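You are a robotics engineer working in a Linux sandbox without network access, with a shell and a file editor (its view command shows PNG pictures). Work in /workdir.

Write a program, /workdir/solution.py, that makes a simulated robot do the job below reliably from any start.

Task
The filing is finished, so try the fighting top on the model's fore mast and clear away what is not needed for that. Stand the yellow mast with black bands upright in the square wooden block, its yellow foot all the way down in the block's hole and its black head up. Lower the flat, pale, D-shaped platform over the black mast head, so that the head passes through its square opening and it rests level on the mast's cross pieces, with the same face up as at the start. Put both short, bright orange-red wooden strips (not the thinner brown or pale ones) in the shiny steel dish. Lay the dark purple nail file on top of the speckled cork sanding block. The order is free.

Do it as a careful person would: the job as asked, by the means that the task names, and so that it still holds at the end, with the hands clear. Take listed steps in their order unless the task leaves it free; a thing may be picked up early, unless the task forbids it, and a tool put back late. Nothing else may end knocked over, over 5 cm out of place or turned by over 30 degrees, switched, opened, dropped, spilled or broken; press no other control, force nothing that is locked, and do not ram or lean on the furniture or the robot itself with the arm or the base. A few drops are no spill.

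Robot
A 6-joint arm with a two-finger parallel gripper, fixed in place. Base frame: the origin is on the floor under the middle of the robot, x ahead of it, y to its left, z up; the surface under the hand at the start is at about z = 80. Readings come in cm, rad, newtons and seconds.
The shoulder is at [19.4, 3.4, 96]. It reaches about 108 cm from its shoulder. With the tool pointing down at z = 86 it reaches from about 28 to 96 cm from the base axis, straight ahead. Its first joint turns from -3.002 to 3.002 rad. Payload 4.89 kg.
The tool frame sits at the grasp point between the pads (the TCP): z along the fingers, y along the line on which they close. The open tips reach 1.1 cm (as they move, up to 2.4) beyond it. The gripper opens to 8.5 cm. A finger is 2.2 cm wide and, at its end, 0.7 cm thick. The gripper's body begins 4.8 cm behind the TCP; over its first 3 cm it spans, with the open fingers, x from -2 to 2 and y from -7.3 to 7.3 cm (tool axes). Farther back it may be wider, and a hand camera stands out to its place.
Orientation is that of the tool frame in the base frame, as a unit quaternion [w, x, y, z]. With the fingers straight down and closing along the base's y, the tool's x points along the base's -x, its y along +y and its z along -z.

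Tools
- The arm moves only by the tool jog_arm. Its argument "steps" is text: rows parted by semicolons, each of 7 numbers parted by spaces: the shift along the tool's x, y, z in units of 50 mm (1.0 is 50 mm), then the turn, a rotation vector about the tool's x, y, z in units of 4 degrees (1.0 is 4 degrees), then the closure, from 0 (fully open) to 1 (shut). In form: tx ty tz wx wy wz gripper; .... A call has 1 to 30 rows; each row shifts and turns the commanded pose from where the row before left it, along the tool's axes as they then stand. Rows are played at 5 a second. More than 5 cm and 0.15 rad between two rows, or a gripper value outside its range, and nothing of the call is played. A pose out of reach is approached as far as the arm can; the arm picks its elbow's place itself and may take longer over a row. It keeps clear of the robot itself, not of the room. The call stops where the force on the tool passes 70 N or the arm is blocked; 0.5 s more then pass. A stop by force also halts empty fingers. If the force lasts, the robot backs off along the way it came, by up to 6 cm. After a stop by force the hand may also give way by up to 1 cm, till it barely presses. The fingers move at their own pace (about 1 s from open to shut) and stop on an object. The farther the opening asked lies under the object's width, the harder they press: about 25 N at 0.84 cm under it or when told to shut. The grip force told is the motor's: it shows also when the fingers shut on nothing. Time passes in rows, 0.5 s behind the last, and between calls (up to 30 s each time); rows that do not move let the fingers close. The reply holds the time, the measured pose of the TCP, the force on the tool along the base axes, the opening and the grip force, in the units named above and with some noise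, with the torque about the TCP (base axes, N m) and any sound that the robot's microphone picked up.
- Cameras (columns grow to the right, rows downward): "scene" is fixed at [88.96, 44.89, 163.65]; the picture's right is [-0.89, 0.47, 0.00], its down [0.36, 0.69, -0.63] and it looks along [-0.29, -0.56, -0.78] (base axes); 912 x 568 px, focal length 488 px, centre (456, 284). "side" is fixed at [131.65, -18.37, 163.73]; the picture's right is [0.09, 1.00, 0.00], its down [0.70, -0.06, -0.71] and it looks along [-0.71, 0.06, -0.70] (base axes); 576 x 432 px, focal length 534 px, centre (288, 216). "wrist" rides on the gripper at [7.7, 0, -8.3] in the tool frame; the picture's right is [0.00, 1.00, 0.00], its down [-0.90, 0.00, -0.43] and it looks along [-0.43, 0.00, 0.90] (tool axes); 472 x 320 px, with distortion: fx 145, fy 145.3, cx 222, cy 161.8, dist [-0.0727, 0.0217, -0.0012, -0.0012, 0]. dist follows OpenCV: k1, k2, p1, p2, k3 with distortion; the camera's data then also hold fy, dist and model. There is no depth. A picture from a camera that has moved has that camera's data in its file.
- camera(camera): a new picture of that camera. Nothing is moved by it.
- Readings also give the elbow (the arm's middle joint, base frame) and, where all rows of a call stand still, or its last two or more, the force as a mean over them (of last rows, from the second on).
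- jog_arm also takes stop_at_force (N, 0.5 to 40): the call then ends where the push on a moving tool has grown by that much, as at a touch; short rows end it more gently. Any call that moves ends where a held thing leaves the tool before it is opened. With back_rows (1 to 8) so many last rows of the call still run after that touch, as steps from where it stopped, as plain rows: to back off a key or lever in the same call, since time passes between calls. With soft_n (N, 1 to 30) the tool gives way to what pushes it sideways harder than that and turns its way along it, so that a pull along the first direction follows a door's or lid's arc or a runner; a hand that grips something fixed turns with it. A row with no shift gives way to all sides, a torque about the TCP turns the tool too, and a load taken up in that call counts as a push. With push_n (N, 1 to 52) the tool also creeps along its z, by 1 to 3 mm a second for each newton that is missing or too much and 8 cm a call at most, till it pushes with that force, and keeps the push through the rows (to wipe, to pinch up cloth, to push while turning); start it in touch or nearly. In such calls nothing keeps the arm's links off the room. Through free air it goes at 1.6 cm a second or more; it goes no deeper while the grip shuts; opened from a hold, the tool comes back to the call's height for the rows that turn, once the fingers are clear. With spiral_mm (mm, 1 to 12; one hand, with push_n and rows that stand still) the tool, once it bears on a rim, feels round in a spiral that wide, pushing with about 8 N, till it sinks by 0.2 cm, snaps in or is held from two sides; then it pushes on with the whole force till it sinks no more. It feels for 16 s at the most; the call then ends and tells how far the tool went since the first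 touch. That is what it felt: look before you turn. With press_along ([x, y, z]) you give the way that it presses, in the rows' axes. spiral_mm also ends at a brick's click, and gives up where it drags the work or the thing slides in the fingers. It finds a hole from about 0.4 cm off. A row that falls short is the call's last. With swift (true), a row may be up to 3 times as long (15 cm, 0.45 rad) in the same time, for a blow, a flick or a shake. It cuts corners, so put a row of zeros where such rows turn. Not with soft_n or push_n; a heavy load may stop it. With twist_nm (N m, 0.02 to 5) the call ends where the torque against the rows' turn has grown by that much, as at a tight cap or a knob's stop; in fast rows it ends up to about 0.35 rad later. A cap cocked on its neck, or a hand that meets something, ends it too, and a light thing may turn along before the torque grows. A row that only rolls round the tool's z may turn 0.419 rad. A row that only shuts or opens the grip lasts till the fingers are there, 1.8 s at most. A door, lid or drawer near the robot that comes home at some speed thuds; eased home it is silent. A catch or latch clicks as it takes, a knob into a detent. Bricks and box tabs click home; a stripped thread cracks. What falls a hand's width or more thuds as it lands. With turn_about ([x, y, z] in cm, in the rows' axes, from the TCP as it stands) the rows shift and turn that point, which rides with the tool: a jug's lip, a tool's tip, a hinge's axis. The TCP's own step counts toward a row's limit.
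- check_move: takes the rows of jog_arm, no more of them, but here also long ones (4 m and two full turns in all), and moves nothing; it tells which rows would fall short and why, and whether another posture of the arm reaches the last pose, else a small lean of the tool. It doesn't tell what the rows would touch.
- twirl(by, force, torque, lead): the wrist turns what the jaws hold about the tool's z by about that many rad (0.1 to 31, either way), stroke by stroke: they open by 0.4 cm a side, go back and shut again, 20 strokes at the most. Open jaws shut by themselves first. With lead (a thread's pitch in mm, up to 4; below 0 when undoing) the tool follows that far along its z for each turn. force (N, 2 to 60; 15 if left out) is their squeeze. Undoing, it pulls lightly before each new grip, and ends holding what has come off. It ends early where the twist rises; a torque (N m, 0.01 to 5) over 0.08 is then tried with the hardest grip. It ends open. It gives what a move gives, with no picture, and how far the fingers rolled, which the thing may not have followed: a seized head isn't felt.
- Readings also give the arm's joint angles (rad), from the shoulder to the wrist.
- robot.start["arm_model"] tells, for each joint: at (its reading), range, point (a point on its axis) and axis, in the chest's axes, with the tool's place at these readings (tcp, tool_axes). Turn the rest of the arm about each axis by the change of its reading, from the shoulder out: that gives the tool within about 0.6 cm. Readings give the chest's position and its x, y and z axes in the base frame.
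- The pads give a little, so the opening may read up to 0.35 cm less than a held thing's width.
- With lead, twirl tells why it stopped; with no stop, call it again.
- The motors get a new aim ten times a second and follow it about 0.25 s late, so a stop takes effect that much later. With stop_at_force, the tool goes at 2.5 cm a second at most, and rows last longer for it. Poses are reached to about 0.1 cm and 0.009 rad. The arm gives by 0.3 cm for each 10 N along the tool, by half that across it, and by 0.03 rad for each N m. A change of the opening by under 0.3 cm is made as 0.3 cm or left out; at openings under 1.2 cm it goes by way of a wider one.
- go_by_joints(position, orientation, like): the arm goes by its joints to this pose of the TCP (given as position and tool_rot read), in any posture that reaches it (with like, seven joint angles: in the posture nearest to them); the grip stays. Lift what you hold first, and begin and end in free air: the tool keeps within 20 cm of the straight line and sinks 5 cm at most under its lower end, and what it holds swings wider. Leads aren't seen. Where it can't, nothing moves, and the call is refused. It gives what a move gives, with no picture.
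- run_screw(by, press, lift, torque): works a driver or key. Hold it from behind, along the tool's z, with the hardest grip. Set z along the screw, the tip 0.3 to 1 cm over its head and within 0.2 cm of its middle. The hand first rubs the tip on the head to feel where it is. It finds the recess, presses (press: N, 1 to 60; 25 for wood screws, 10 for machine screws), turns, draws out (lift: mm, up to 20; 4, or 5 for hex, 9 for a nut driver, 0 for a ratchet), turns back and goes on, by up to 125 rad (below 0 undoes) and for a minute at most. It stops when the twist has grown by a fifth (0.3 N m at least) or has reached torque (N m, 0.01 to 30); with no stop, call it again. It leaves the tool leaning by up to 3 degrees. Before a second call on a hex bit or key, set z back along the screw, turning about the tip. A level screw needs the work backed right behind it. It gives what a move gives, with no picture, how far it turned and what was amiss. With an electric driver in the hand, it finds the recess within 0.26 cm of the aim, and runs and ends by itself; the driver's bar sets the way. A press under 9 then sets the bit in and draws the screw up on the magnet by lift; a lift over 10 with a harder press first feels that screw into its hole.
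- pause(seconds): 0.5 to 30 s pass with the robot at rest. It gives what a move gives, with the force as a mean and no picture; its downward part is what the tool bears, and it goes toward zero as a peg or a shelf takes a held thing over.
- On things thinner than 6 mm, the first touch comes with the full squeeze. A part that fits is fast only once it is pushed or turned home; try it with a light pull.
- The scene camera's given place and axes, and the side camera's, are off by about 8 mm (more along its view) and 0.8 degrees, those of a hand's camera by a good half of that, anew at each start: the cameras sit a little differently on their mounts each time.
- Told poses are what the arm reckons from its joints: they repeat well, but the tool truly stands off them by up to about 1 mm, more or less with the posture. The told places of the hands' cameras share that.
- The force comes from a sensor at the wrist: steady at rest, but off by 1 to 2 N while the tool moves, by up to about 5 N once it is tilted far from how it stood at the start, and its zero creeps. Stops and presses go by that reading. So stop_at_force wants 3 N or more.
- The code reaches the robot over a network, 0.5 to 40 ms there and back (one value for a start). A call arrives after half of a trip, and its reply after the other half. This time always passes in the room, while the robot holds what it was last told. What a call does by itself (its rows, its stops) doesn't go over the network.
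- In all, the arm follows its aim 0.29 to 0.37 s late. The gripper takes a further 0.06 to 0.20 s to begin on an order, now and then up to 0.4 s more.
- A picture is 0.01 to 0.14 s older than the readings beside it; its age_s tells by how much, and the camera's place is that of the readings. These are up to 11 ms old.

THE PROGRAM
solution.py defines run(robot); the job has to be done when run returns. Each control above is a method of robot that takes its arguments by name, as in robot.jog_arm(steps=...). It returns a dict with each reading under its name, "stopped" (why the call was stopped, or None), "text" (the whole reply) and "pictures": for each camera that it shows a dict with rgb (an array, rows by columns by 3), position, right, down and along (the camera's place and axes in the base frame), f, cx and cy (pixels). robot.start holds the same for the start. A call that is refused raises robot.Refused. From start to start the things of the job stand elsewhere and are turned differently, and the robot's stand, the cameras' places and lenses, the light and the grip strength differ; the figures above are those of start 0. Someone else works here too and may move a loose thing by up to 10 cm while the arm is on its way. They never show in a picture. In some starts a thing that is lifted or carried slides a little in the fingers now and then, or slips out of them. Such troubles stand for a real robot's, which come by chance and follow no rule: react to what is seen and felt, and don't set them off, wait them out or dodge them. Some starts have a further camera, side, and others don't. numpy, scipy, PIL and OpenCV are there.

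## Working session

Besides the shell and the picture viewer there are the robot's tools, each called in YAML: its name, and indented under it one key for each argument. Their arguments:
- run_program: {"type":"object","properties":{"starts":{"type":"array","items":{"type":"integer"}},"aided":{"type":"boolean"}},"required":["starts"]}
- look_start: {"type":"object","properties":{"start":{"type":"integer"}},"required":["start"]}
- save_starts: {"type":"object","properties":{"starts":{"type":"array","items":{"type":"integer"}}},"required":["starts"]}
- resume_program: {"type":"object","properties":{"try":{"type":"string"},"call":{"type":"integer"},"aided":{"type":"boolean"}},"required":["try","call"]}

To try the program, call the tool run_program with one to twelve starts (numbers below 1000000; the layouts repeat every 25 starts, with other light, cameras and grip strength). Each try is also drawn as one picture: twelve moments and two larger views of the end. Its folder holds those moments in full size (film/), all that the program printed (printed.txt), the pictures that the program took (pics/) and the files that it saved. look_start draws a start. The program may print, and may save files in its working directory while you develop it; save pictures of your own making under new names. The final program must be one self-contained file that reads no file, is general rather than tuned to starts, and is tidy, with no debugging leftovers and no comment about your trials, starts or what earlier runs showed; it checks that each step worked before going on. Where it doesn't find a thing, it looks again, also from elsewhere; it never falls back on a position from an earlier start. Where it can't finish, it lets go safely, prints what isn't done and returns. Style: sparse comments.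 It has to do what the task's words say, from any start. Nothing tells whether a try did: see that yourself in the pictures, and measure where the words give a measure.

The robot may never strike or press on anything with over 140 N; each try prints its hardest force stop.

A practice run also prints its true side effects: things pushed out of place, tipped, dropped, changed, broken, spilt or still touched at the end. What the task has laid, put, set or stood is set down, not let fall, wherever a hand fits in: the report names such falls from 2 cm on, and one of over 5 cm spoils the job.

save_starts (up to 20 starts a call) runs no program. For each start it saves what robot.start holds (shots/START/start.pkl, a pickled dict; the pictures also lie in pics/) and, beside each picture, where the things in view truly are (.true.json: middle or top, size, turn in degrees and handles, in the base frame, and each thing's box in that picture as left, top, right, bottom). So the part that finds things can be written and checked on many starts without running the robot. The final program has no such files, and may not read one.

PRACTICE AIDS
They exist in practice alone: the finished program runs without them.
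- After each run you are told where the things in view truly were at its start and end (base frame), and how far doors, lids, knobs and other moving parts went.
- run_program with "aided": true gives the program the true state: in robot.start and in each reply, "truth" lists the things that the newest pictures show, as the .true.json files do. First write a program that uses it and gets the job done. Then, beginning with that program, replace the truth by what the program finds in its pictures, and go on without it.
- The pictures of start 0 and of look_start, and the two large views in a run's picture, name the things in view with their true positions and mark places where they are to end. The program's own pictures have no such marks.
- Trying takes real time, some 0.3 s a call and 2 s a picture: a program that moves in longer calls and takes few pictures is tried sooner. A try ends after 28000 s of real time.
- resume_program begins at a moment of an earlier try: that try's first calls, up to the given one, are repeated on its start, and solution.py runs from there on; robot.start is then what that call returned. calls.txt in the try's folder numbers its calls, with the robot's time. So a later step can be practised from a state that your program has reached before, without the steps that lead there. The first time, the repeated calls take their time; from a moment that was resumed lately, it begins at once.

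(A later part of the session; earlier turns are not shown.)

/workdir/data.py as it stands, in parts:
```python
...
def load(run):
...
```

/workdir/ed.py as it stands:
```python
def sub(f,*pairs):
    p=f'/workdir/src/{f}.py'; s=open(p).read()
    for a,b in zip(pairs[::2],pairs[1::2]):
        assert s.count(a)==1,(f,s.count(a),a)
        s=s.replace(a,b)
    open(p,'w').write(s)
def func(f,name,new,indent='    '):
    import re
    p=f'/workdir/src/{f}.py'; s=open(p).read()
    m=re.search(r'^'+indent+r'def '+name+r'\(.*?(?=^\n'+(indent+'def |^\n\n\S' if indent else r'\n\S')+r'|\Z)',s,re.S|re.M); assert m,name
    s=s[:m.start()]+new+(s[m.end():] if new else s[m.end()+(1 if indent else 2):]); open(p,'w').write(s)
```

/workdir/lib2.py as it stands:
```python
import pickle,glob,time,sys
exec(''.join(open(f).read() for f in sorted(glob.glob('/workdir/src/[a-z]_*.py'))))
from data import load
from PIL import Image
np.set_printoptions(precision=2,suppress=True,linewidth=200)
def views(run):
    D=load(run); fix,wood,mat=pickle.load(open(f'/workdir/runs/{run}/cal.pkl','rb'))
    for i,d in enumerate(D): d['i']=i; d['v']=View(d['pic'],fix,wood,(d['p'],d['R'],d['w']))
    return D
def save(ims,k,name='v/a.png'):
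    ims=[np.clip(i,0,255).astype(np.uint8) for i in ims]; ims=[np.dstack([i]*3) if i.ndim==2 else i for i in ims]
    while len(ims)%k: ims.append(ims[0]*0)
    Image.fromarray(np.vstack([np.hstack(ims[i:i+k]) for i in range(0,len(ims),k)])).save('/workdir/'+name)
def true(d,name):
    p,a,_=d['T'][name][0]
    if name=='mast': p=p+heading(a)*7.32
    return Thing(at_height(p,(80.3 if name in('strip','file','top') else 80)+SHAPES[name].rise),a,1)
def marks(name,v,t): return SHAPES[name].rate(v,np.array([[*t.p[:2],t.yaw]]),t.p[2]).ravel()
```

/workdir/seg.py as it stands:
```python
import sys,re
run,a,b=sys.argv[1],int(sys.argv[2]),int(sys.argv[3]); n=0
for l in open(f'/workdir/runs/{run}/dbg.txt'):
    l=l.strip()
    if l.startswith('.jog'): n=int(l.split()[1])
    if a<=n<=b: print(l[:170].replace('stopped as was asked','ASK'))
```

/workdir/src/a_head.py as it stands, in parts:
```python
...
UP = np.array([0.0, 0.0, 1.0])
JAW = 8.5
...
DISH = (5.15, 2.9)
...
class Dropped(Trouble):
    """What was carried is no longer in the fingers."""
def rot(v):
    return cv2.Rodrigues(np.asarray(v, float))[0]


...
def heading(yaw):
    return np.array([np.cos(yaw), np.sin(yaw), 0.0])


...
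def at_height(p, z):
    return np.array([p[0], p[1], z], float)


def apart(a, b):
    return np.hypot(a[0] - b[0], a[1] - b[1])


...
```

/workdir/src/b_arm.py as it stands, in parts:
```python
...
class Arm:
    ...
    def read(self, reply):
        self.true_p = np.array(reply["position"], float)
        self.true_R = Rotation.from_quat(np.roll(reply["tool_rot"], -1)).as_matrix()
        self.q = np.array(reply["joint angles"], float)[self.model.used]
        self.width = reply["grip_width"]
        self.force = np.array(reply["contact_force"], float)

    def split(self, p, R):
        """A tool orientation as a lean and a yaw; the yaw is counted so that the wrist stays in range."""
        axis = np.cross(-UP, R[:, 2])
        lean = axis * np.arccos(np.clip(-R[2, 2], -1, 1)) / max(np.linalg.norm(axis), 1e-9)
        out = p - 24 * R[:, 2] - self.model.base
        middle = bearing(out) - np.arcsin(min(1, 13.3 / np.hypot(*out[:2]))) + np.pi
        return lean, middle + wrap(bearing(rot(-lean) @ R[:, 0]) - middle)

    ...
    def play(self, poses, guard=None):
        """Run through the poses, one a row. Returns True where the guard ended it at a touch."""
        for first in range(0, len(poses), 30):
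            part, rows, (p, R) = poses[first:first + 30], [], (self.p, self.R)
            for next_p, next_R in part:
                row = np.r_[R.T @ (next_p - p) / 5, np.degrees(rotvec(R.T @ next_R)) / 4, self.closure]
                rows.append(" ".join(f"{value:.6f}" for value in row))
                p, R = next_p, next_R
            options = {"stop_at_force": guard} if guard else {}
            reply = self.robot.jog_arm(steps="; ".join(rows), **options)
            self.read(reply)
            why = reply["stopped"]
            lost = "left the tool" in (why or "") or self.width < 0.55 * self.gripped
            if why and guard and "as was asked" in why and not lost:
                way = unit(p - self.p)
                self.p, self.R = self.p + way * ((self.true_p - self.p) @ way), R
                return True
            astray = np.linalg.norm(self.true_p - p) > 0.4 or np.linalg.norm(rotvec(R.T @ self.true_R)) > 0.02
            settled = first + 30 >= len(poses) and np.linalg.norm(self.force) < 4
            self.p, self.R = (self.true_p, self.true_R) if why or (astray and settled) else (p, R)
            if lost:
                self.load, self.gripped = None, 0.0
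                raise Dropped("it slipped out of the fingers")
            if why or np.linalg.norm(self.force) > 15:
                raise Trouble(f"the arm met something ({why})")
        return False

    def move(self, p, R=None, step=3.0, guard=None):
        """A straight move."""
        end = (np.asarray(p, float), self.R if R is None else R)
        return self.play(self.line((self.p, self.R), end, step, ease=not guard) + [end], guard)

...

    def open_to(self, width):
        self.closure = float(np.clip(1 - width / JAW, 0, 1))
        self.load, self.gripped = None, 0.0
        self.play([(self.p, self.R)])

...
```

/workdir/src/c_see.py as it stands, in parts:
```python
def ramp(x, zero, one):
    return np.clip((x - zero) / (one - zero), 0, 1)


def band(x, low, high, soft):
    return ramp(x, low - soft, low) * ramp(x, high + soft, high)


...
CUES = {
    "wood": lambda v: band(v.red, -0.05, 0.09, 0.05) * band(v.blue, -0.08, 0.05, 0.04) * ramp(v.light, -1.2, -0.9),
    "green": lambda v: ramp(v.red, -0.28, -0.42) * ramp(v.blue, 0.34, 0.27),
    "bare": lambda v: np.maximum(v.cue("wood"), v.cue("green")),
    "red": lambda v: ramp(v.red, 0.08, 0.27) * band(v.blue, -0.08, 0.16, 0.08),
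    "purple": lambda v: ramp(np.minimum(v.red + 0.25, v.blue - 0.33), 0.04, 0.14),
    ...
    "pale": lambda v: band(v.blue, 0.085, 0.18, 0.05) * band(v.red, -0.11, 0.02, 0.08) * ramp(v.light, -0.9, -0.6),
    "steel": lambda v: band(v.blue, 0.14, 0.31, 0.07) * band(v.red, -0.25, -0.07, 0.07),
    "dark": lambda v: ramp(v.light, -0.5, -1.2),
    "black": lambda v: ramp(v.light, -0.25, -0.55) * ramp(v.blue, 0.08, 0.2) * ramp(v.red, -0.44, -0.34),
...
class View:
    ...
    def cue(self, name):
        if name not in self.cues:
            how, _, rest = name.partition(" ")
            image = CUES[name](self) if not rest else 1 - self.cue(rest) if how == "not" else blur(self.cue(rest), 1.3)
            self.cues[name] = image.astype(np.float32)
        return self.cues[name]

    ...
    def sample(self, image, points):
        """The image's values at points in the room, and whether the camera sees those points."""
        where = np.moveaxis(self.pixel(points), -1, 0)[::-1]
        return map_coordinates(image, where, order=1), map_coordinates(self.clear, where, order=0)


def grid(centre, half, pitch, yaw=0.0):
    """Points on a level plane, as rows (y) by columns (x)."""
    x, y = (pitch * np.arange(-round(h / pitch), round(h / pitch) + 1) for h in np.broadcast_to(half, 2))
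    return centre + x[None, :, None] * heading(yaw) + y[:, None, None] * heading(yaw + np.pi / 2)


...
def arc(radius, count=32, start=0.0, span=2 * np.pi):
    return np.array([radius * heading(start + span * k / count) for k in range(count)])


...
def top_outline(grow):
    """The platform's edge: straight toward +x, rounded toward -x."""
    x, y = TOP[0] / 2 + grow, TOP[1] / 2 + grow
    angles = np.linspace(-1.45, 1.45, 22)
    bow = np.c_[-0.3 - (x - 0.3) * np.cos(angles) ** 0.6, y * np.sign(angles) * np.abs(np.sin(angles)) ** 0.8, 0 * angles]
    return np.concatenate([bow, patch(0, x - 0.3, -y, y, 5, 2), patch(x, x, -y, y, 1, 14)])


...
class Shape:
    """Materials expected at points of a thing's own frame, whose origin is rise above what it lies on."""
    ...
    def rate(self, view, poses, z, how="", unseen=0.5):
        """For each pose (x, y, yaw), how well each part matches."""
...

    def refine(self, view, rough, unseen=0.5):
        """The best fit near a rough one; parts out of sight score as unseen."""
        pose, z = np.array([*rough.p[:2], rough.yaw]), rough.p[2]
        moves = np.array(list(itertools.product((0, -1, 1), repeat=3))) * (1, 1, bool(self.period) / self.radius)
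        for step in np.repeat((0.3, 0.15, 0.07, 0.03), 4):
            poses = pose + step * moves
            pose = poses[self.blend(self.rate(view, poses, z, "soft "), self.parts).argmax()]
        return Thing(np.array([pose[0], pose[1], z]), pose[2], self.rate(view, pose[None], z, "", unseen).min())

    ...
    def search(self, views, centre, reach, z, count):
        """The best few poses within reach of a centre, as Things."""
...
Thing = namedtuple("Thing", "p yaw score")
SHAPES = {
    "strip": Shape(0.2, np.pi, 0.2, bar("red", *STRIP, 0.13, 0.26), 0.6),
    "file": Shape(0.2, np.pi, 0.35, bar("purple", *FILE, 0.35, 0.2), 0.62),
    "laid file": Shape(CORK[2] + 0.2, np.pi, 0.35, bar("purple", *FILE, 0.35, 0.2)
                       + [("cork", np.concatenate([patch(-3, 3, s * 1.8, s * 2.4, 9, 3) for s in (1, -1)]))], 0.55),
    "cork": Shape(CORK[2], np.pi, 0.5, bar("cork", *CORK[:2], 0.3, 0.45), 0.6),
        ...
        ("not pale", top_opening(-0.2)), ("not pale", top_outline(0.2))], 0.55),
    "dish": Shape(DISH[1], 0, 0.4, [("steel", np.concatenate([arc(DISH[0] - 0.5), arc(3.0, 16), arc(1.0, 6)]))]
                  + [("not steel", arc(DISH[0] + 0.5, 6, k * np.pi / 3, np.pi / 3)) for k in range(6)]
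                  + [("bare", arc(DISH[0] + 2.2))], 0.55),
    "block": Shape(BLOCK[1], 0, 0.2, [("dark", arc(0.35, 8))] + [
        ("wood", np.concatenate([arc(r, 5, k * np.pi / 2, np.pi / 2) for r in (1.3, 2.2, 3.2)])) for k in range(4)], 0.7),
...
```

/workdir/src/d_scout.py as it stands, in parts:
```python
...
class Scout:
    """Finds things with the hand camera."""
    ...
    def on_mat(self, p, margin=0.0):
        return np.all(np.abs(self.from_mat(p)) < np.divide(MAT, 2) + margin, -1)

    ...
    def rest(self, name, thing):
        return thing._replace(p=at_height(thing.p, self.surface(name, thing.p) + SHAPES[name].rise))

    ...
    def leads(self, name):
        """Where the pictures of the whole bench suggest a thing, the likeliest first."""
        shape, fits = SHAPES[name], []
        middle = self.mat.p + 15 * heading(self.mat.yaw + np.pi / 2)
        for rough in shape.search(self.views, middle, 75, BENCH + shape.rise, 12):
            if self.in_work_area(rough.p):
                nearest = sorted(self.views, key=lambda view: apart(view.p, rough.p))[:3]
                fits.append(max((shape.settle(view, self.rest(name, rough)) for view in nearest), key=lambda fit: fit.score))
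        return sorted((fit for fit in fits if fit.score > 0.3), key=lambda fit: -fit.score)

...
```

View /workdir/v/a.png

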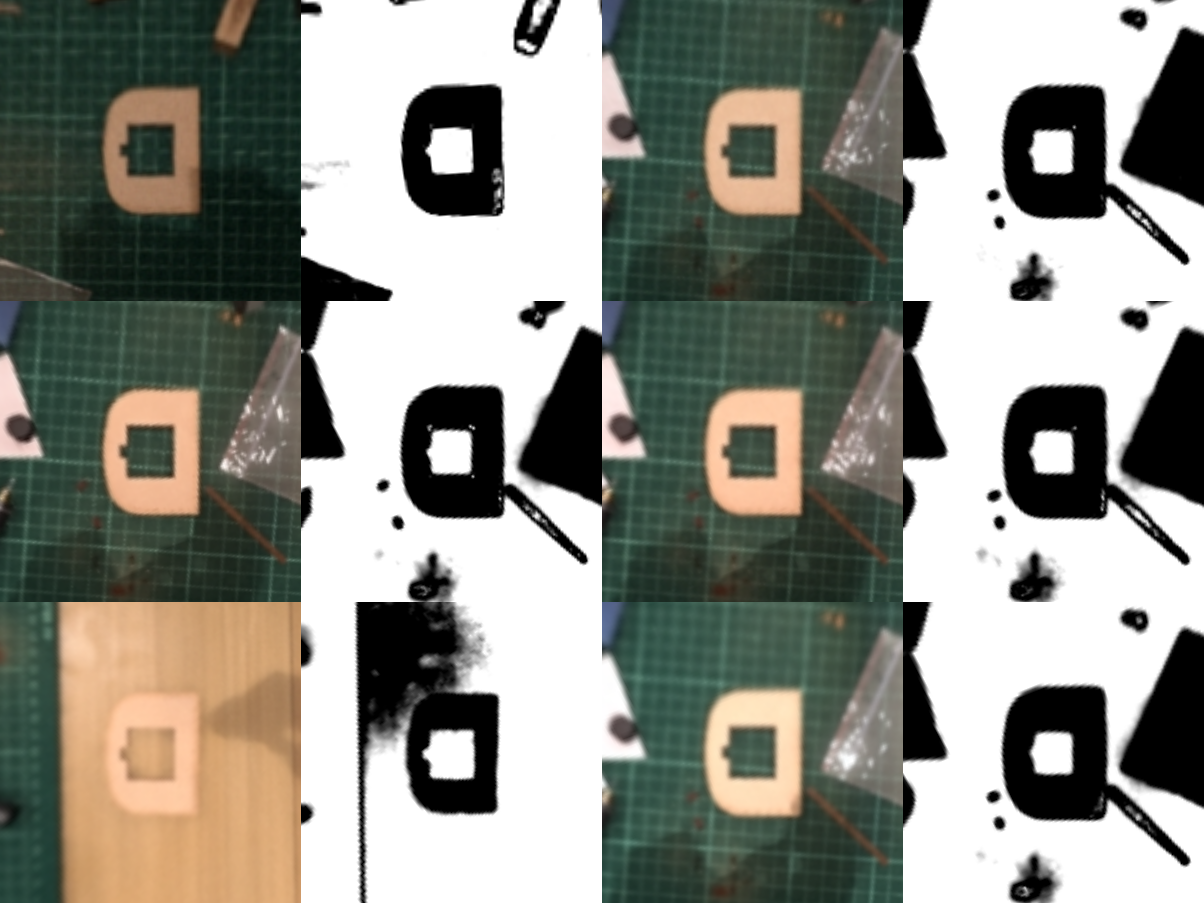

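```bash
cd /workdir && python3 -W ignore seg.py 010_start3 20 29 | head -24; echo; python3 -W ignore seg.py 010_start6 47 56; echo;  python3 -W ignore seg.py 010_start6 64 70; echo; python3 -W ignore seg.py 010_start5 138 146; echo; python3 -W ignore seg.py 010_start2 188 200; grep -n "left the\|53 " runs/010_start6/calls.txt | head -5
```

```text
.jog 20 17  t 47.2 [72.09, -52.44, 91.52] F [-0.3, -0.2, 0.2] w 8.52
.pic 9
= inspect strip ([ 72.1  -52.41  80.5 ] 51.6 s0.85 ERR [ 0.13 -0.02] -0.4, )
> pick strip #21 t47
= choose_grasp strip Grasp[0.   1.57 0.   5.4  6.4  1.  ]
.jog 22 1  t 48.7 [72.07, -52.45, 91.52] F [-0.3, -0.2, 0.1] w 6.45
.jog 23 4  t 50.1 [72.15, -52.39, 84.6] F [0.2, 0.2, 0.2] w 6.45
.pic 10
= confirm strip [ 72.1  -52.45  80.5 ] 51.6 s0.96 ERR [ 0.1  -0.05] -0.4
.jog 25 2  t 51.2 [72.08, -52.47, 83.55] F [-0.1, -0.3, 0.3] w 6.45
.jog 26 4 4.0 t 52.6 [72.05, -52.46, 82.67] F [-0.3, 0.0, 0.1] w 6.45
.jog 27 17 3.0 t 54.8 [72.07, -52.47, 82.21] F [-0.3, 0.0, 0.5] w 6.45 stopped in row 8: the force on the tool changed by as much as was aske
.jog 28 2  t 55.8 [72.1, -52.42, 82.47] F [0.0, 0.1, 0.1] w 6.45
.jog 29 2  t 57.4 [72.36, -52.29, 83.13] F [-0.1, 0.4, 1.4] w 0.0 stopped in row 1: the held thing left the tool; the commanded pose is
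!! pick Dropped it slipped out of the fingers
Traceback (most recent call last):
File "solution.py", line 1314, in attempt
act()
~~~^^
File "solution.py", line 1400, in g
try: r=f(*a,**k)
~^^^^^^^^
File "solution.py", line 1081, in clear_strip
self.pick("strip", *scout.locate("strip", lambda strip: apart(strip.p, dish.p) > DISH[0] - 0.7))

.jog 48 2  t 95.5 [76.41, -40.04, 84.33] F [-0.3, 0.0, 0.5] w 1.71
.jog 49 4 4.0 t 97.0 [76.43, -40.03, 83.41] F [0.4, 0.1, 0.3] w 1.71
.jog 50 17 3.0 t 99.4 [76.43, -40.05, 82.73] F [0.1, -0.1, 0.8] w 1.71 stopped in row 9: the force on the tool changed by as much as was aske
.jog 51 2  t 100.4 [76.43, -40.05, 82.73] F [0.0, 0.0, 0.7] w 1.71
.jog 52 2  t 102.1 [76.43, -40.04, 82.75] F [0.0, 0.3, 1.3] w 0.48
.jog 53 2  t 103.3 [76.43, -40.03, 85.8] F [-0.3, 0.6, 0.1] w 0.0 stopped in row 2: the held thing left the tool; the commanded pose is
!! pick Dropped it slipped out of the fingers
.jog 54 5  t 105.0 [76.43, -40.02, 89.8] F [-0.5, 0.2, 0.3] w 0.0
.jog 55 1  t 107.0 [76.44, -40.02, 89.79] F [-0.3, 0.4, 0.2] w 8.49
.jog 56 19  t 111.5 [20.53, -43.87, 93.89] F [0.1, 0.6, 0.2] w 8.49
.pic 16
= inspect dish ([ 20.59 -43.8   82.9 ] 0.0 s0.93 ERR [-0.11 -0.  ] 19.0, )
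= strips_cleared  False
> clear_strip  #57 t112

.jog 64 4 4.0 t 121.9 [76.47, -40.03, 83.26] F [-0.3, 0.4, 0.8] w 1.68
.jog 65 17 3.0 t 124.2 [76.48, -40.0, 82.74] F [0.0, 0.0, 1.0] w 1.68 stopped in row 9: the force on the tool changed by as much as was aske
.jog 66 2  t 125.3 [76.49, -40.0, 82.74] F [-0.2, -0.1, 0.7] w 1.68
.jog 67 2  t 127.0 [76.49, -40.0, 82.74] F [-0.2, 0.3, 0.7] w 0.48
.jog 68 2  t 128.0 [76.46, -40.0, 85.79] F [-0.3, 0.4, 0.1] w 0.48
.jog 69 20  t 131.7 [31.48, -42.83, 89.85] F [0.2, 0.3, 0.3] w 0.0 stopped in row 15: the held thing left the tool; the commanded pose is
~SOUND ['heard: thud']
!! clear_strip Dropped it slipped out of the fingers
.jog 70 5  t 133.3 [31.49, -42.83, 93.86] F [0.0, 0.5, -0.1] w 0.0

.jog 138 2  t 257.7 [71.22, -25.13, 82.67] F [-0.8, -0.2, 0.5] w 1.72
.jog 139 2  t 259.3 [71.23, -25.11, 82.78] F [-0.1, -0.1, 0.2] w 0.53
.jog 140 2  t 260.3 [71.18, -25.23, 85.68] F [-0.7, 0.1, -0.1] w 0.48
.jog 141 18  t 264.7 [25.85, -35.08, 87.89] F [0.3, 0.5, -0.1] w 0.48
.pic 39
~held strip err [-0.05 -0.07  0.08] tilt 1 yaw 118.0
= confirm dish [ 27.77 -35.53  82.9 ] 0.0 s0.82 ERR [0.17 0.07] 34.0
> set_down  #142 t265
.jog 143 2  t 265.8 [25.88, -34.87, 87.89] F [-0.3, 0.2, 0.1] w 0.48
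.jog 144 11 4.0 t 267.1 [25.9, -34.89, 86.28] F [0.0, -0.1, 0.0] w 0.0 stopped in row 5: the held thing left the tool; the commanded pose is
!! set_down Dropped it slipped out of the fingers
.jog 145 5  t 268.7 [25.86, -34.84, 90.3] F [-0.3, 0.1, -0.3] w 0.0
.jog 146 1  t 270.7 [25.86, -34.85, 90.3] F [-0.2, 0.4, -0.6] w 8.51

.jog 188 2  t 372.8 [64.01, 1.89, 83.24] F [0.5, -0.7, -0.2] w 6.8
.jog 189 4 4.0 t 374.3 [64.03, 1.88, 82.33] F [0.5, -0.5, -0.3] w 6.8
.jog 190 17 3.0 t 376.5 [64.01, 1.89, 81.69] F [0.3, -0.5, 0.3] w 6.8 stopped in row 8: the force on the tool changed by as much as was aske
.jog 191 2  t 377.6 [64.01, 1.9, 81.98] F [0.4, -0.5, -0.6] w 6.8
.jog 192 2  t 379.8 [64.02, 1.9, 82.0] F [0.4, -0.7, -0.4] w 5.64
.jog 193 2  t 380.9 [64.0, 1.88, 85.03] F [0.8, -0.6, -0.6] w 5.64
.jog 194 25  t 386.8 [46.49, -32.5, 116.25] F [0.5, -0.4, -0.3] w 5.64
.pic 50
~held top err [0.18 0.01 0.09] tilt 0 yaw -135.0
= find_head  [ 42.09 -28.38 109.8 ] 0.0 s0.98 ERR [-0.21 -0.08] -45.0
.jog 196 6  t 388.8 [42.22, -28.45, 114.23] F [0.6, -0.6, -0.3] w 5.64
> set_down  #196 t389
.jog 197 2  t 389.9 [42.22, -28.46, 114.23] F [0.7, -0.6, -0.4] w 5.64
.jog 198 18 4.0 t 391.4 [42.24, -28.47, 112.34] F [0.6, -0.8, -0.3] w 2.48 stopped in row 6: the held thing left the tool; the commanded pose is
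!! set_down Dropped it slipped out of the fingers
.jog 199 5  t 393.1 [42.21, -28.43, 116.38] F [0.5, -0.4, -0.9] w 0.88
.jog 200 1  t 395.2 [42.21, -28.44, 116.38] F [0.4, -0.4, -0.8] w 8.48
53:53 103.3 s jog_arm
153:153 283.4 s camera
253:253 448.8 s camera
353:353 615.6 s camera
```

```bash
cd /workdir && cat > e1.py <<'E'
from ed import *
sub('b_arm',
'''            lost = "left the tool" in (why or "") or self.width < 0.55 * self.gripped
            if why and guard and "as was asked" in why and not lost:
''','''            emptied = "left the tool" in (why or "")
            lost = self.load is not None and (emptied or self.width < 0.55 * self.gripped)
            if why and guard and "as was asked" in why and not lost:
''',
'''            if lost:
                self.load, self.gripped = None, 0.0
                raise Dropped("it slipped out of the fingers")
''','''            if lost:
                name, self.load = self.load.name, None
                raise Dropped(name)
            if emptied:
                return self.move(*poses[-1], guard=guard)
''',
'''    def open_to(self, width):
        self.closure = float(np.clip(1 - width / JAW, 0, 1))
        self.load, self.gripped = None, 0.0
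''','''    def rise_to(self, z):
        """Go just above z; the arm may not follow so small a step at once."""
        for extra in (0.04, 0.08, 0.12, 0.17):
            self.move(at_height(self.p, z + extra))
            if self.true_p[2] > z - 0.005:
                break

    def open_to(self, width):
        self.closure = float(np.clip(1 - width / JAW, 0, 1))
        self.load = None
''')
E
python3 -W ignore e1.py
cat > t16.py <<'E'
from lib2 import *
ims=[]
for run in ['010_start4','010_start5']:
    D=views(run)
    t=true(D[-1],'dish')
    for d in D[:8]:
        v=d['v']
        if v.sample(v.light,t.p[None])[1][0]>0:
            m=marks('dish',v,t); print(run,d['i'],round(apart(v.p,t.p)),m)
            if apart(v.p,t.p)<45:
                pts=grid(t.p,14,0.14)
                im=np.dstack([v.sample(v.rgb[...,k],pts)[0] for k in range(3)])
                ims+=[im,v.sample(v.cue('steel'),pts)[0]*255,v.sample(v.cue('bare'),pts)[0]*255]
save(ims,6)
E
python3 -W ignore t16.py
```

```text
010_start4 1 33 [0.98 0.98 0.98 0.97 0.71 0.86 0.98 0.83]
010_start4 2 13 [0.79 0.98 0.9  0.53 0.08 0.08 0.94 0.68]
010_start5 1 42 [0.97 0.98 0.9  0.5  0.5  0.98 0.98 0.93]
010_start5 2 12 [0.83 0.17 0.34 0.97 0.98 0.91 0.83 0.74]
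```

View /workdir/v/a.png

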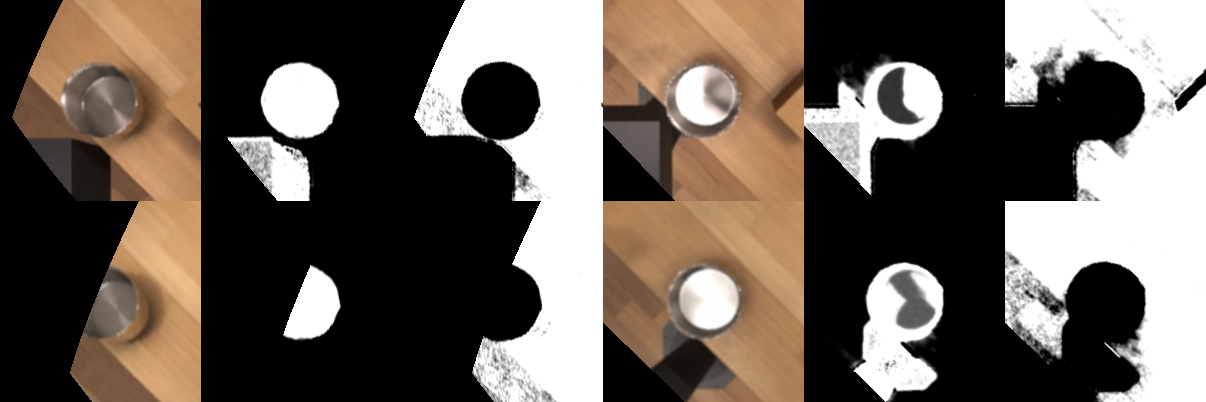

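```bash
cd /workdir && cat > t17.py <<'E'
from lib2 import *
import sys
from multiprocessing import Pool
class A: pass
def one(run):
    D=views(run); fix,wood,mat=pickle.load(open(f'runs/{run}/cal.pkl','rb'))
    s=Scout(A()); s.fix,s.wood,s.mat=fix,wood,Thing(*mat)
    n=next(i for i,d in enumerate(D) if 'sweep' not in d['tag'])
    s.views=[d['v'] for d in D[:n]][:11]; out=[]
    for name in NAMES_:
        T=D[n-1]['T'].get(name) or D[-1]['T'].get(name)
        if not T: continue
        L=s.leads(name); ps=[t[0]+(heading(t[1])*7.32 if name=='mast' else 0) for t in T]
        r=[next((k for k,l in enumerate(L) if apart(l.p,p)<3),None) for p in ps]
        junk=max([l.score for k,l in enumerate(L) if min(apart(l.p,p) for p in ps)>3] or [0])
        out.append(f"{name} "+','.join('--' if k is None else f'{k}:{L[k].score:.2f}' for k in r)+f'/{junk:.2f}')
    return run+' '+'  '.join(out)
NAMES_=sys.argv[1].split(',') if sys.argv[1]!='all' else 'strip file top cork dish block mast'.split()
if __name__=='__main__':
    cv2.setNumThreads(1)
    runs=sorted(p.split('/')[1] for a in sys.argv[2:] for p in glob.glob(f'runs/{a}*/cal.pkl'))
    for l in Pool(8).map(one,runs): print(l)
E
nproc; time python3 -W ignore t17.py all 009 010
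```

```text
2
009_start0 strip 0:0.86,1:0.80/0.52  file 0:0.97/0.47  top 0:0.95/0.59  cork 0:0.87/0.56  dish 0:0.86/0.50  block 0:0.92/0.54  mast 0:0.86/0.50
010_start1 strip 0:0.83,1:0.80/0.50  file 0:0.96/0.60  top 0:0.90/0.55  cork 0:0.85/0.50  dish 0:0.80/0.50  block 0:0.92/0.50  mast 0:0.89/0.50
010_start2 strip 0:0.80,1:0.77/0.51  file 0:0.96/0.48  top 0:0.95/0.54  cork 0:0.88/0.51  dish 0:0.96/0.52  block 0:0.98/0.61  mast 0:0.90/0.00
010_start3 strip 1:0.68,0:0.91/0.50  file 0:0.96/0.46  top 0:0.95/0.52  cork 0:0.91/0.50  dish 0:0.93/0.52  block 0:0.93/0.50  mast 0:0.95/0.50
010_start4 strip 1:0.63,0:0.81/0.50  file 0:0.96/0.50  top 0:0.88/0.52  cork 0:0.86/0.50  dish --/0.50  block 0:0.94/0.55  mast 0:0.91/0.50
010_start5 strip 1:0.61,0:0.89/0.00  file 0:0.96/0.52  top 0:0.86/0.51  cork 0:0.91/0.52  dish --/0.50  block 0:0.72/0.59  mast 0:0.93/0.53
010_start6 strip 1:0.87,0:0.90/0.50  file 0:0.95/0.46  top 0:0.83/0.55  cork 0:0.89/0.50  dish 0:0.95/0.52  block 0:0.85/0.59  mast 0:0.91/0.50
real	0m30.732s
user	0m55.106s
sys	0m5.392s
```

```bash
cd /workdir && cat > t18.py <<'E'
from lib2 import *
from multiprocessing import Pool
CUES['steel']=lambda v: np.maximum(band(v.blue, 0.14, 0.31, 0.07) * band(v.red, -0.25, -0.07, 0.07), ramp(v.rgb.min(-1),235,248))
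inner=("steel", np.concatenate([arc(DISH[0] - 0.5), arc(3.0, 16), arc(1.0, 6)]))
V={'six':SHAPES['dish'],
 'full':Shape(DISH[1],0,0.4,[inner,("not steel",arc(DISH[0]+0.5,36)),("bare",arc(DISH[0]+2.2))],0.55),
 'half':Shape(DISH[1],0,0.4,[inner]+[("not steel",arc(DISH[0]+0.5,18,k*np.pi/2,np.pi)) for k in range(4)]+[("bare",arc(DISH[0]+2.2))],0.55)}
def one(run):
    D=views(run); t=true(D[-1],'dish'); out=run
    for k,S in V.items():
        good=[];junk=(0,)
        for d in D[:40]:
            v=d['v']
            if d['w']<8: continue
            for r in S.search([v],at_height(v.p,0),30,t.p[2],3):
                f=S.refine(v,r,0.3)
                if apart(f.p,t.p)<1.5: good.append((round(f.score,2),round(apart(f.p,t.p),2)))
                elif apart(f.p,t.p)>6 and f.score>junk[0]: junk=(round(f.score,2),d['i'],f.p[:2].round())
        out+=f'\n   {k} '+' '.join(f'{a:.2f}({b:.1f})' for a,b in good[:6])+f' junk {junk[0]:.2f} {junk[1:]}'
    return out
if __name__=='__main__':
    cv2.setNumThreads(1)
    for l in Pool(2).map(one,['009_start0']+[f'010_start{s}' for s in range(1,7)]): print(l)
E
time python3 -W ignore t18.py
```

```text
009_start0
   six 0.85(0.1) 0.89(0.1) 0.90(0.0) 0.85(0.1) 0.30(0.1) 0.82(0.1) junk 0.50 (20, array([99.,  5.]))
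   full 0.85(0.1) 0.90(0.0) 0.91(0.1) 0.85(0.1) 0.88(0.4) 0.87(0.1) junk 0.78 (1, array([ 69., -34.]))
   half 0.85(0.1) 0.89(0.0) 0.90(0.0) 0.84(0.1) 0.83(0.1) 0.87(0.1) junk 0.72 (29, array([ 70., -34.]))
010_start1
   six 0.80(0.1) 0.96(0.1) 0.94(0.1) 0.86(0.1) 0.30(0.2) 0.87(0.1) junk 0.58 (32, array([ 69., -34.]))
   full 0.85(0.1) 0.96(0.1) 0.94(0.1) 0.87(0.1) 0.79(0.2) 0.88(0.1) junk 0.77 (19, array([ 70., -36.]))
   half 0.85(0.1) 0.96(0.1) 0.94(0.1) 0.86(0.1) 0.30(0.3) 0.87(0.1) junk 0.65 (32, array([ 70., -36.]))
010_start2
   six 0.94(0.1) 0.81(0.1) 0.80(0.1) 0.81(0.1) 0.80(0.1) 0.80(0.1) junk 0.59 (29, array([44., -2.]))
   full 0.97(0.2) 0.81(0.1) 0.80(0.1) 0.81(0.1) 0.80(0.1) 0.80(0.1) junk 0.80 (37, array([ 70., -37.]))
   half 0.96(0.1) 0.81(0.1) 0.80(0.1) 0.81(0.1) 0.80(0.2) 0.80(0.1) junk 0.75 (38, array([ 65., -33.]))
010_start3
   six 0.92(0.1) 0.96(0.1) junk 0.48 (2, array([ 21., -31.]))
   full 0.94(0.0) 0.96(0.1) junk 0.72 (2, array([ 21., -31.]))
   half 0.94(0.1) 0.96(0.1) junk 0.61 (0, array([57.,  4.]))
010_start4
   six 0.68(0.1) 0.71(0.0) 0.71(0.1) 0.70(0.0) 0.71(0.0) 0.71(0.1) junk 0.53 (14, array([ 90., -20.]))
   full 0.62(0.8) 0.58(0.3) 0.63(0.9) 0.58(0.3) 0.68(0.1) 0.72(0.1) junk 0.78 (34, array([ 67., -32.]))
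   half 0.68(0.1) 0.72(0.0) 0.71(0.1) 0.71(0.1) 0.71(0.1) 0.71(0.1) junk 0.70 (26, array([ 67., -33.]))
010_start5
   six 0.88(0.1) 0.89(0.1) 0.90(0.1) 0.91(0.1) 0.91(0.1) 0.87(0.1) junk 0.55 (17, array([100., -20.]))
   full 0.68(0.2) 0.71(0.1) 0.88(0.1) 0.89(0.1) 0.90(0.1) 0.91(0.1) junk 0.70 (6, array([ 75., -38.]))
   half 0.43(0.1) 0.49(0.1) 0.88(0.1) 0.89(0.1) 0.90(0.1) 0.91(0.1) junk 0.60 (28, array([ 77., -33.]))
010_start6
   six 0.94(0.1) 0.97(0.1) 0.92(0.2) 0.92(0.1) 0.92(0.1) 0.91(0.0) junk 0.53 (13, array([ 90., -21.]))
   full 0.96(0.1) 0.97(0.2) 0.92(0.2) 0.92(0.1) 0.92(0.1) 0.91(0.0) junk 0.77 (39, array([ 67., -32.]))
   half 0.95(0.1) 0.97(0.1) 0.92(0.2) 0.92(0.1) 0.92(0.1) 0.91(0.0) junk 0.70 (31, array([ 90., -17.]))
real	0m25.749s
user	0m38.630s
sys	0m1.921s
```

```bash
cd /workdir && python3 - <<'E'
s=open('t18.py').read()
a=s.index("V={"); b=s.index("def one")
s=s[:a]+'''mid=("steel", np.concatenate([arc(3.6, 20), arc(2.3, 12), arc(1.0, 6)]))
sec=lambda r,n:[("steel",arc(r,6,k*2*np.pi/n,2*np.pi/n)) for k in range(n)]
V={'in8':Shape(DISH[1],0,0.4,[mid]+sec(DISH[0]-0.45,8)+[("not steel",arc(DISH[0]+0.45,48)),("bare",arc(DISH[0]+1.5))],0.55),
'in8b':Shape(DISH[1],0,0.4,[mid]+sec(DISH[0]-0.45,8)+[("not steel",arc(DISH[0]+0.45,48)),("wood",arc(DISH[0]+1.5))],0.55)}
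'''+s[b:]
open('t18.py','w').write(s)
E
time python3 -W ignore t18.py
```

```text
009_start0
   in8 0.86(0.1) 0.89(0.0) 0.90(0.0) 0.63(0.1) 0.30(0.1) 0.67(0.2) junk 0.35 (26, array([86., 42.]))
   in8b 0.86(0.1) 0.89(0.0) 0.90(0.0) 0.63(0.1) 0.30(0.1) 0.67(0.2) junk 0.35 (26, array([86., 42.]))
010_start1
   in8 0.78(0.1) 0.96(0.1) 0.88(0.1) 0.61(0.1) 0.30(0.2) 0.78(0.2) junk 0.35 (3, array([ 51., -74.]))
   in8b 0.78(0.1) 0.96(0.1) 0.88(0.1) 0.61(0.1) 0.30(0.2) 0.78(0.2) junk 0.33 (3, array([ 48., -73.]))
010_start2
   in8 0.95(0.1) 0.88(0.2) 0.88(0.1) 0.57(0.1) 0.62(0.2) 0.65(0.2) junk 0.38 (8, array([ 33., -54.]))
   in8b 0.95(0.1) 0.88(0.2) 0.88(0.1) 0.57(0.1) 0.62(0.2) 0.65(0.2) junk 0.38 (8, array([ 33., -54.]))
010_start3
   in8 0.92(0.1) 0.95(0.1) junk 0.30 (1, array([ 61., -45.]))
   in8b 0.92(0.1) 0.95(0.1) junk 0.34 (3, array([ 48., -80.]))
010_start4
   in8 0.56(0.2) 0.57(0.2) 0.76(0.1) 0.76(0.0) 0.74(0.1) 0.74(0.0) junk 0.48 (21, array([ 38., -56.]))
   in8b 0.56(0.2) 0.57(0.2) 0.76(0.1) 0.76(0.0) 0.74(0.1) 0.74(0.0) junk 0.48 (21, array([ 38., -56.]))
010_start5
   in8 0.65(0.2) 0.68(0.2) 0.89(0.1) 0.90(0.1) 0.92(0.1) 0.92(0.1) junk 0.42 (24, array([ 41., -54.]))
   in8b 0.65(0.2) 0.68(0.2) 0.89(0.1) 0.90(0.1) 0.92(0.1) 0.92(0.1) junk 0.42 (24, array([ 41., -54.]))
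010_start6
   in8 0.94(0.1) 0.97(0.2) 0.90(0.2) 0.90(0.2) 0.90(0.1) 0.87(0.1) junk 0.51 (20, array([ 35., -55.]))
   in8b 0.94(0.1) 0.97(0.2) 0.90(0.2) 0.90(0.2) 0.90(0.1) 0.87(0.1) junk 0.51 (20, array([ 35., -55.]))
real	0m15.716s
user	0m25.057s
sys	0m1.119s
```

```bash
cd /workdir && cat > t19.py <<'E'
from t18 import *
S=V['in8']; ims=[]
for run in ['010_start1','010_start2','010_start4']:
    D=views(run); t=true(D[-1],'dish'); k=0
    for d in D[2:40]:
        v=d['v']
        if apart(v.p,t.p)<15 and k<4 and (d['i']>9 or run[-1]=='4'):
            k+=1
            f=S.refine(v,t); print(run,d['i'],d['tag'][-22:],S.rate(v,np.array([[*f.p[:2],0]]),t.p[2]).ravel())
            pts=grid(t.p,7.4,0.1)
            ims+=[np.dstack([v.sample(v.rgb[...,k],pts)[0] for k in range(3)]),v.sample(v.cue('steel'),pts)[0]*255]
save(ims,8)
E
python3 -W ignore t19.py
```

```text
010_start1 11 ear_strip/confirm dish [0.89 0.98 0.98 0.98 0.98 0.98 0.9  0.9  0.98 0.97 0.89]
010_start1 12 s_cleared/inspect dish [0.88 0.98 0.98 0.98 0.98 0.98 0.97 0.98 0.98 0.97 0.97]
010_start1 16 ear_strip/confirm dish [0.87 0.98 0.98 0.98 0.98 0.98 0.9  0.5  0.9  0.97 0.94]
010_start1 17 s_cleared/inspect dish [0.81 0.98 0.98 0.98 0.98 0.98 0.97 0.98 0.6  0.97 0.95]
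010_start2 11 ear_strip/confirm dish [0.88 0.98 0.98 0.98 0.98 0.98 0.96 0.5  0.98 0.97 0.83]
010_start2 12 s_cleared/inspect dish [0.92 0.98 0.98 0.98 0.98 0.98 0.96 0.98 0.98 0.97 0.88]
010_start2 16 ear_strip/confirm dish [0.81 0.98 0.98 0.98 0.98 0.98 0.8  0.5  0.5  0.97 0.94]
010_start2 17 s_cleared/inspect dish [0.81 0.96 0.98 0.98 0.98 0.98 0.9  0.98 0.6  0.98 0.87]
010_start4 2 sweep [0.98 0.98 0.98 0.98 0.98 0.98 0.88 0.98 0.98 0.57 0.6 ]
010_start4 11 strips_cleared/sweep [0.97 0.98 0.98 0.98 0.98 0.98 0.92 0.98 0.98 0.58 0.62]
010_start4 16 s_cleared/inspect dish [0.98 0.98 0.98 0.98 0.98 0.98 0.98 0.98 0.98 0.94 0.77]
010_start4 17 s_cleared/inspect dish [0.98 0.98 0.98 0.98 0.98 0.98 0.98 0.98 0.98 0.91 0.76]
```

View /workdir/v/a.png

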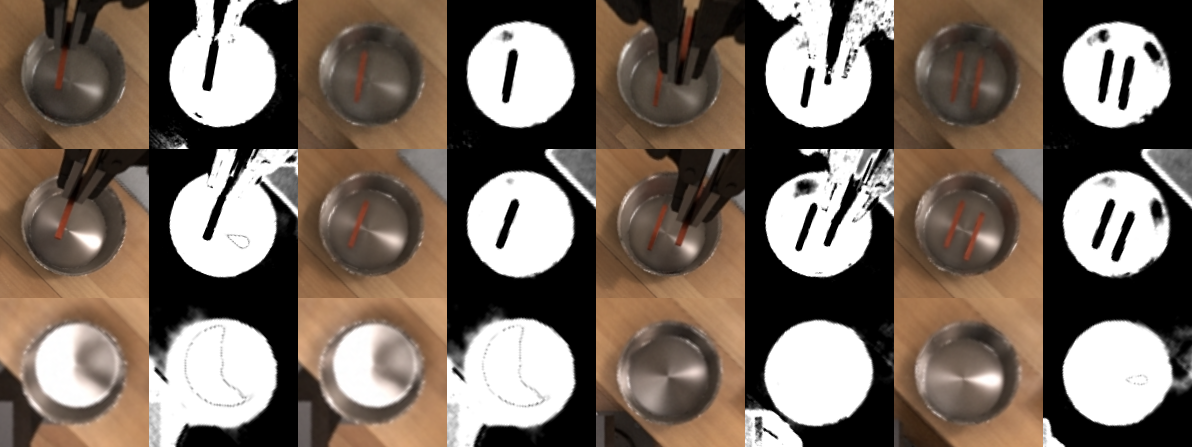

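```bash
cd /workdir && python3 - <<'E'
s=open('t18.py').read()
a=s.index("sec="); b=s.index("def one")
s=s[:a]+'''sec=lambda r,n,span:[("steel",arc(r,10,k*2*np.pi/n,span)) for k in range(n)]
V={'q':Shape(DISH[1],0,0.4,[mid]+sec(DISH[0]-0.4,8,np.pi/2)+[("not steel",arc(DISH[0]+0.45,48))],0.55),
'qb':Shape(DISH[1],0,0.4,[mid]+sec(DISH[0]-0.4,8,np.pi/2)+[("not steel",arc(DISH[0]+0.45,48)),("bare",arc(DISH[0]+1.2))],0.55)}
'''+s[b:]
s=s.replace("ramp(v.rgb.min(-1),235,248)","ramp(v.rgb.min(-1),215,235)")
open('t18.py','w').write(s)
E
time python3 -W ignore t18.py
```

```text
009_start0
   q 0.86(0.1) 0.94(0.1) 0.91(0.1) 0.80(0.1) 0.75(0.1) 0.76(0.2) junk 0.34 (29, array([ 69., -32.]))
   qb 0.83(0.1) 0.89(0.1) 0.90(0.0) 0.80(0.1) 0.75(0.1) 0.76(0.2) junk 0.34 (1, array([ 69., -34.]))
010_start1
   q 0.89(0.1) 0.96(0.1) 0.88(0.1) 0.81(0.1) 0.77(0.2) 0.76(0.2) junk 0.57 (34, array([ 28., -14.]))
   qb 0.77(0.1) 0.94(0.1) 0.88(0.1) 0.79(0.1) 0.77(0.2) 0.76(0.2) junk 0.42 (38, array([ 66., -36.]))
010_start2
   q 0.95(0.1) 0.97(0.1) 0.91(0.1) 0.80(0.1) 0.68(0.2) 0.71(0.1) junk 0.49 (29, array([ 23., -12.]))
   qb 0.95(0.1) 0.93(0.2) 0.91(0.1) 0.77(0.1) 0.68(0.2) 0.70(0.2) junk 0.40 (29, array([ 24., -12.]))
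010_start3
   q 0.92(0.1) 0.96(0.1) junk 0.39 (7, array([ 68., -44.]))
   qb 0.92(0.1) 0.93(0.1) junk 0.48 (7, array([ 68., -44.]))
010_start4
   q 0.56(0.1) 0.57(0.2) 0.94(0.1) 0.88(0.1) 0.89(0.1) 0.87(0.1) junk 0.53 (17, array([ 15., -15.]))
   qb 0.56(0.1) 0.57(0.2) 0.78(0.1) 0.79(0.1) 0.78(0.1) 0.79(0.1) junk 0.50 (7, array([ 64., -33.]))
010_start5
   q 0.66(0.2) 0.68(0.1) 0.94(0.1) 0.93(0.1) 0.93(0.1) 0.95(0.1) junk 0.57 (28, array([ 74., -36.]))
   qb 0.66(0.2) 0.68(0.1) 0.90(0.1) 0.91(0.1) 0.91(0.1) 0.93(0.1) junk 0.57 (28, array([ 74., -36.]))
010_start6
   q 0.94(0.1) 0.97(0.2) 0.90(0.2) 0.90(0.2) 0.90(0.1) 0.87(0.1) junk 0.50 (20, array([ 35., -54.]))
   qb 0.94(0.1) 0.97(0.2) 0.90(0.2) 0.90(0.2) 0.90(0.1) 0.87(0.1) junk 0.51 (20, array([ 35., -55.]))
real	0m16.709s
user	0m29.074s
sys	0m1.099s
```

```bash
cd /workdir && cat > e2.py <<'E'
from ed import *
sub('c_see',
'''    "steel": lambda v: band(v.blue, 0.14, 0.31, 0.07) * band(v.red, -0.25, -0.07, 0.07),
''','''    "steel": lambda v: np.maximum(band(v.blue, 0.14, 0.31, 0.07) * band(v.red, -0.25, -0.07, 0.07),
                                  ramp(v.rgb.min(-1), 215, 235)),
''',
'''    "dish": Shape(DISH[1], 0, 0.4, [("steel", np.concatenate([arc(DISH[0] - 0.5), arc(3.0, 16), arc(1.0, 6)]))]
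                  + [("not steel", arc(DISH[0] + 0.5, 6, k * np.pi / 3, np.pi / 3)) for k in range(6)]
                  + [("bare", arc(DISH[0] + 2.2))], 0.55),
''','''    "dish": Shape(DISH[1], 0, 0.4, [("steel", np.concatenate([arc(3.6, 20), arc(2.3, 12), arc(1.0, 6)]))]
                  + [("steel", arc(DISH[0] - 0.4, 10, k * np.pi / 4, np.pi / 2)) for k in range(8)]
                  + [("not steel", arc(DISH[0] + 0.45, 48)), ("bare", arc(DISH[0] + 1.2))], 0.64),
''',
'def refine(self, view, rough, unseen=0.5):','def refine(self, view, rough, unseen=0.3):')
sub('d_scout','if fit.score > 0.3), key','if fit.score > 0.25), key')
E
python3 -W ignore e2.py; python3 -W ignore t17.py dish,top 009 010
cat > t20.py <<'E'
from lib2 import *
ims=[]
for run in ['009_start0']+[f'010_start{s}' for s in (1,2,4,5,6)]:
    D=views(run); fix,wood,mat=pickle.load(open(f'runs/{run}/cal.pkl','rb')); s=Scout(None); s.mat=Thing(*mat)
    for d in D:
        if 'top' in d['seen'] and d['tag'].endswith(' top') and d['w']>6:
            p,a,_=d['seen']['top'][0]
            if p[2]>82: continue
            t=s.rest('top',Thing(p,a,1)); v=d['v']
            if apart(v.p,t.p)>16: continue
            R=rot(t.yaw*UP); o=[]
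            for g in (-0.3,0.3):
                pts=t.p+top_outline(g)@R.T; seen=v.sample(v.red,pts)[1]>0
                o.append(np.array([np.percentile(v.sample(im,pts)[0][seen],(10,50,90)) for im in (v.red,v.blue,v.light)]).ravel())
            print(run[4:],d['i'],'mat' if s.on_mat(t.p) else 'WOOD',d['tag'][-11:-4],o[0],'' if s.on_mat(t.p) else o[1],marks('top',v,SHAPES['top'].refine(v,t)))
            if not s.on_mat(t.p):
                pts=grid(t.p,7.4,0.1,t.yaw)
                ims+=[np.dstack([v.sample(v.rgb[...,k],pts)[0] for k in range(3)]),v.sample(v.cue('pale'),pts)[0]*255,v.sample(v.blue,pts)[0]*800+60,v.sample(v.light,pts)[0]*300+100]
save(ims,8)
E
python3 -W ignore t20.py
```

```text
009_start0 dish 0:0.83/0.37  top 0:0.94/0.58
010_start1 dish 0:0.76/0.30  top 0:0.89/0.54
010_start2 dish 0:0.95/0.44  top 0:0.94/0.53
010_start3 dish 0:0.92/0.39  top 0:0.94/0.51
010_start4 dish 0:0.86/0.43  top 0:0.87/0.52
010_start5 dish 0:0.66/0.37  top 0:0.86/0.50
010_start6 dish 0:0.94/0.39  top 0:0.82/0.54
start0 35 mat inspect [-0.06 -0.04  0.02  0.09  0.15  0.16 -0.04  0.37  0.44]  [0.97 0.97 0.9  0.97]
start0 36 mat confirm [-0.02 -0.01  0.03  0.09  0.12  0.14 -0.14  0.25  0.3 ]  [0.94 0.96 0.98 0.98]
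start0 38 mat inspect [-0.05 -0.03  0.03  0.08  0.14  0.15 -0.1   0.32  0.38]  [0.96 0.96 0.89 0.96]
start0 39 mat inspect [-0.07 -0.04  0.02  0.09  0.14  0.16 -0.08  0.35  0.4 ]  [0.97 0.97 0.91 0.97]
start0 40 mat confirm [-0.03  0.03  0.06  0.07  0.1   0.14 -0.34 -0.18  0.28]  [0.76 0.94 0.98 0.98]
start0 50 mat inspect [-0.06 -0.03 -0.01  0.11  0.14  0.16  0.21  0.3   0.33]  [0.98 0.95 0.91 0.98]
start0 57 mat inspect [-0.06 -0.04  0.    0.11  0.14  0.16  0.09  0.25  0.28]  [0.95 0.97 0.92 0.97]
start0 58 mat confirm [-0.03  0.02  0.05  0.06  0.1   0.15 -0.22 -0.1   0.28]  [0.76 0.96 0.98 0.98]
start1 24 mat inspect [-0.08 -0.04 -0.02  0.13  0.14  0.15  0.3   0.34  0.36]  [0.97 0.97 0.83 0.96]
start1 31 mat inspect [-0.09 -0.05 -0.02  0.13  0.14  0.15  0.31  0.33  0.36]  [0.97 0.97 0.79 0.97]
start1 32 mat confirm [-0.04 -0.    0.03  0.08  0.1   0.14 -0.34  0.14  0.23]  [0.89 0.95 0.94 0.96]
start2 24 mat inspect [-0.09 -0.06 -0.03  0.13  0.14  0.15  0.33  0.36  0.39]  [0.97 0.97 0.9  0.97]
start2 28 mat inspect [-0.08 -0.04 -0.02  0.13  0.14  0.15  0.3   0.32  0.36]  [0.97 0.97 0.93 0.97]
start2 36 mat inspect [-0.07 -0.04 -0.02  0.13  0.14  0.15  0.25  0.29  0.33]  [0.98 0.97 0.88 0.97]
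start2 37 mat confirm [-0.05  0.01  0.04  0.08  0.1   0.14 -0.3   0.07  0.33]  [0.91 0.92 0.96 0.98]
start2 46 WOOD inspect [-0.01 -0.    0.    0.07  0.1   0.12  0.16  0.2   0.23] [-0.02 -0.01  0.02 -0.02  0.02  0.03 -0.04  0.04  0.1 ] [0.73 0.97 0.95 0.98]
start2 47 WOOD confirm [-0.01  0.03  0.05  0.05  0.07  0.11 -0.18 -0.07  0.19] [-0.01  0.01  0.04 -0.01  0.    0.02 -0.24 -0.13  0.02] [0.45 0.97 0.98 0.98]
start2 48 WOOD inspect [-0.01 -0.    0.    0.07  0.1   0.12  0.13  0.18  0.22] [-0.03 -0.01  0.02 -0.02  0.02  0.03 -0.05  0.03  0.08] [0.74 0.97 0.95 0.98]
start2 49 WOOD confirm [-0.01  0.    0.06  0.06  0.1   0.11 -0.27 -0.01  0.07] [-0.07 -0.02  0.04 -0.01  0.03  0.13 -0.38 -0.09 -0.01] [0.77 0.98 0.5  0.67]
start4 39 mat inspect [-0.15 -0.11 -0.07  0.12  0.14  0.15  0.33  0.38  0.41]  [0.78 0.59 0.84 0.97]
start4 46 mat inspect [-0.1  -0.06 -0.03  0.12  0.13  0.15  0.25  0.29  0.33]  [0.97 0.94 0.78 0.96]
start4 47 mat confirm [-0.06 -0.    0.04  0.07  0.1   0.13 -0.42  0.1   0.23]  [0.83 0.94 0.91 0.97]
start4 48 mat inspect [-0.12 -0.08 -0.04  0.12  0.14  0.15  0.28  0.31  0.35]  [0.94 0.9  0.78 0.96]
start4 49 mat confirm [-0.03 -0.    0.05  0.06  0.1   0.12 -0.34  0.19  0.29]  [0.84 0.94 0.98 0.98]
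start5 50 mat inspect [-0.09 -0.07 -0.04  0.12  0.15  0.16  0.19  0.29  0.32]  [0.97 0.96 0.81 0.95]
start5 51 mat confirm [-0.03 -0.01  0.04  0.08  0.11  0.13 -0.38  0.09  0.18]  [0.93 0.96 0.89 0.98]
start5 58 WOOD inspect [-0.04 -0.02 -0.    0.09  0.11  0.13  0.21  0.27  0.32] [-0.04 -0.01  0.    0.    0.03  0.08  0.06  0.13  0.21] [0.92 0.98 0.66 0.76]
start5 59 WOOD confirm [ 0.01  0.02  0.06  0.06  0.07  0.1  -0.33  0.    0.17] [-0.02 -0.    0.01 -0.02  0.01  0.03 -0.22 -0.01  0.05] [0.49 0.87 0.91 0.97]
start5 60 WOOD inspect [-0.03 -0.01 -0.    0.09  0.11  0.13  0.14  0.2   0.25] [-0.03 -0.01  0.   -0.    0.04  0.08 -0.    0.07  0.14] [0.92 0.98 0.7  0.76]
start5 61 WOOD confirm [-0.01  0.01  0.06  0.06  0.09  0.11 -0.39  0.02  0.2 ] [-0.02 -0.01  0.01 -0.02  0.02  0.04 -0.19 -0.03  0.04] [0.53 0.76 0.98 0.93]
start6 44 mat inspect [-0.12 -0.09 -0.04  0.12  0.14  0.15  0.32  0.36  0.41]  [0.95 0.9  0.82 0.96]
start6 83 mat inspect [-0.1  -0.06 -0.03  0.12  0.13  0.15  0.24  0.3   0.35]  [0.97 0.96 0.77 0.95]
start6 90 mat inspect [-0.13 -0.09 -0.04  0.12  0.14  0.15  0.33  0.37  0.4 ]  [0.94 0.88 0.81 0.96]
start6 91 mat confirm [-0.03 -0.01  0.04  0.07  0.1   0.12 -0.3   0.15  0.26]  [0.88 0.94 0.8  0.96]
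start6 92 mat inspect [-0.1  -0.06 -0.03  0.13  0.14  0.15  0.22  0.29  0.31]  [0.97 0.94 0.76 0.94]
start6 93 mat confirm [-0.05 -0.02  0.04  0.06  0.12  0.14 -0.15  0.28  0.35]  [0.77 0.98 0.91 0.95]
```

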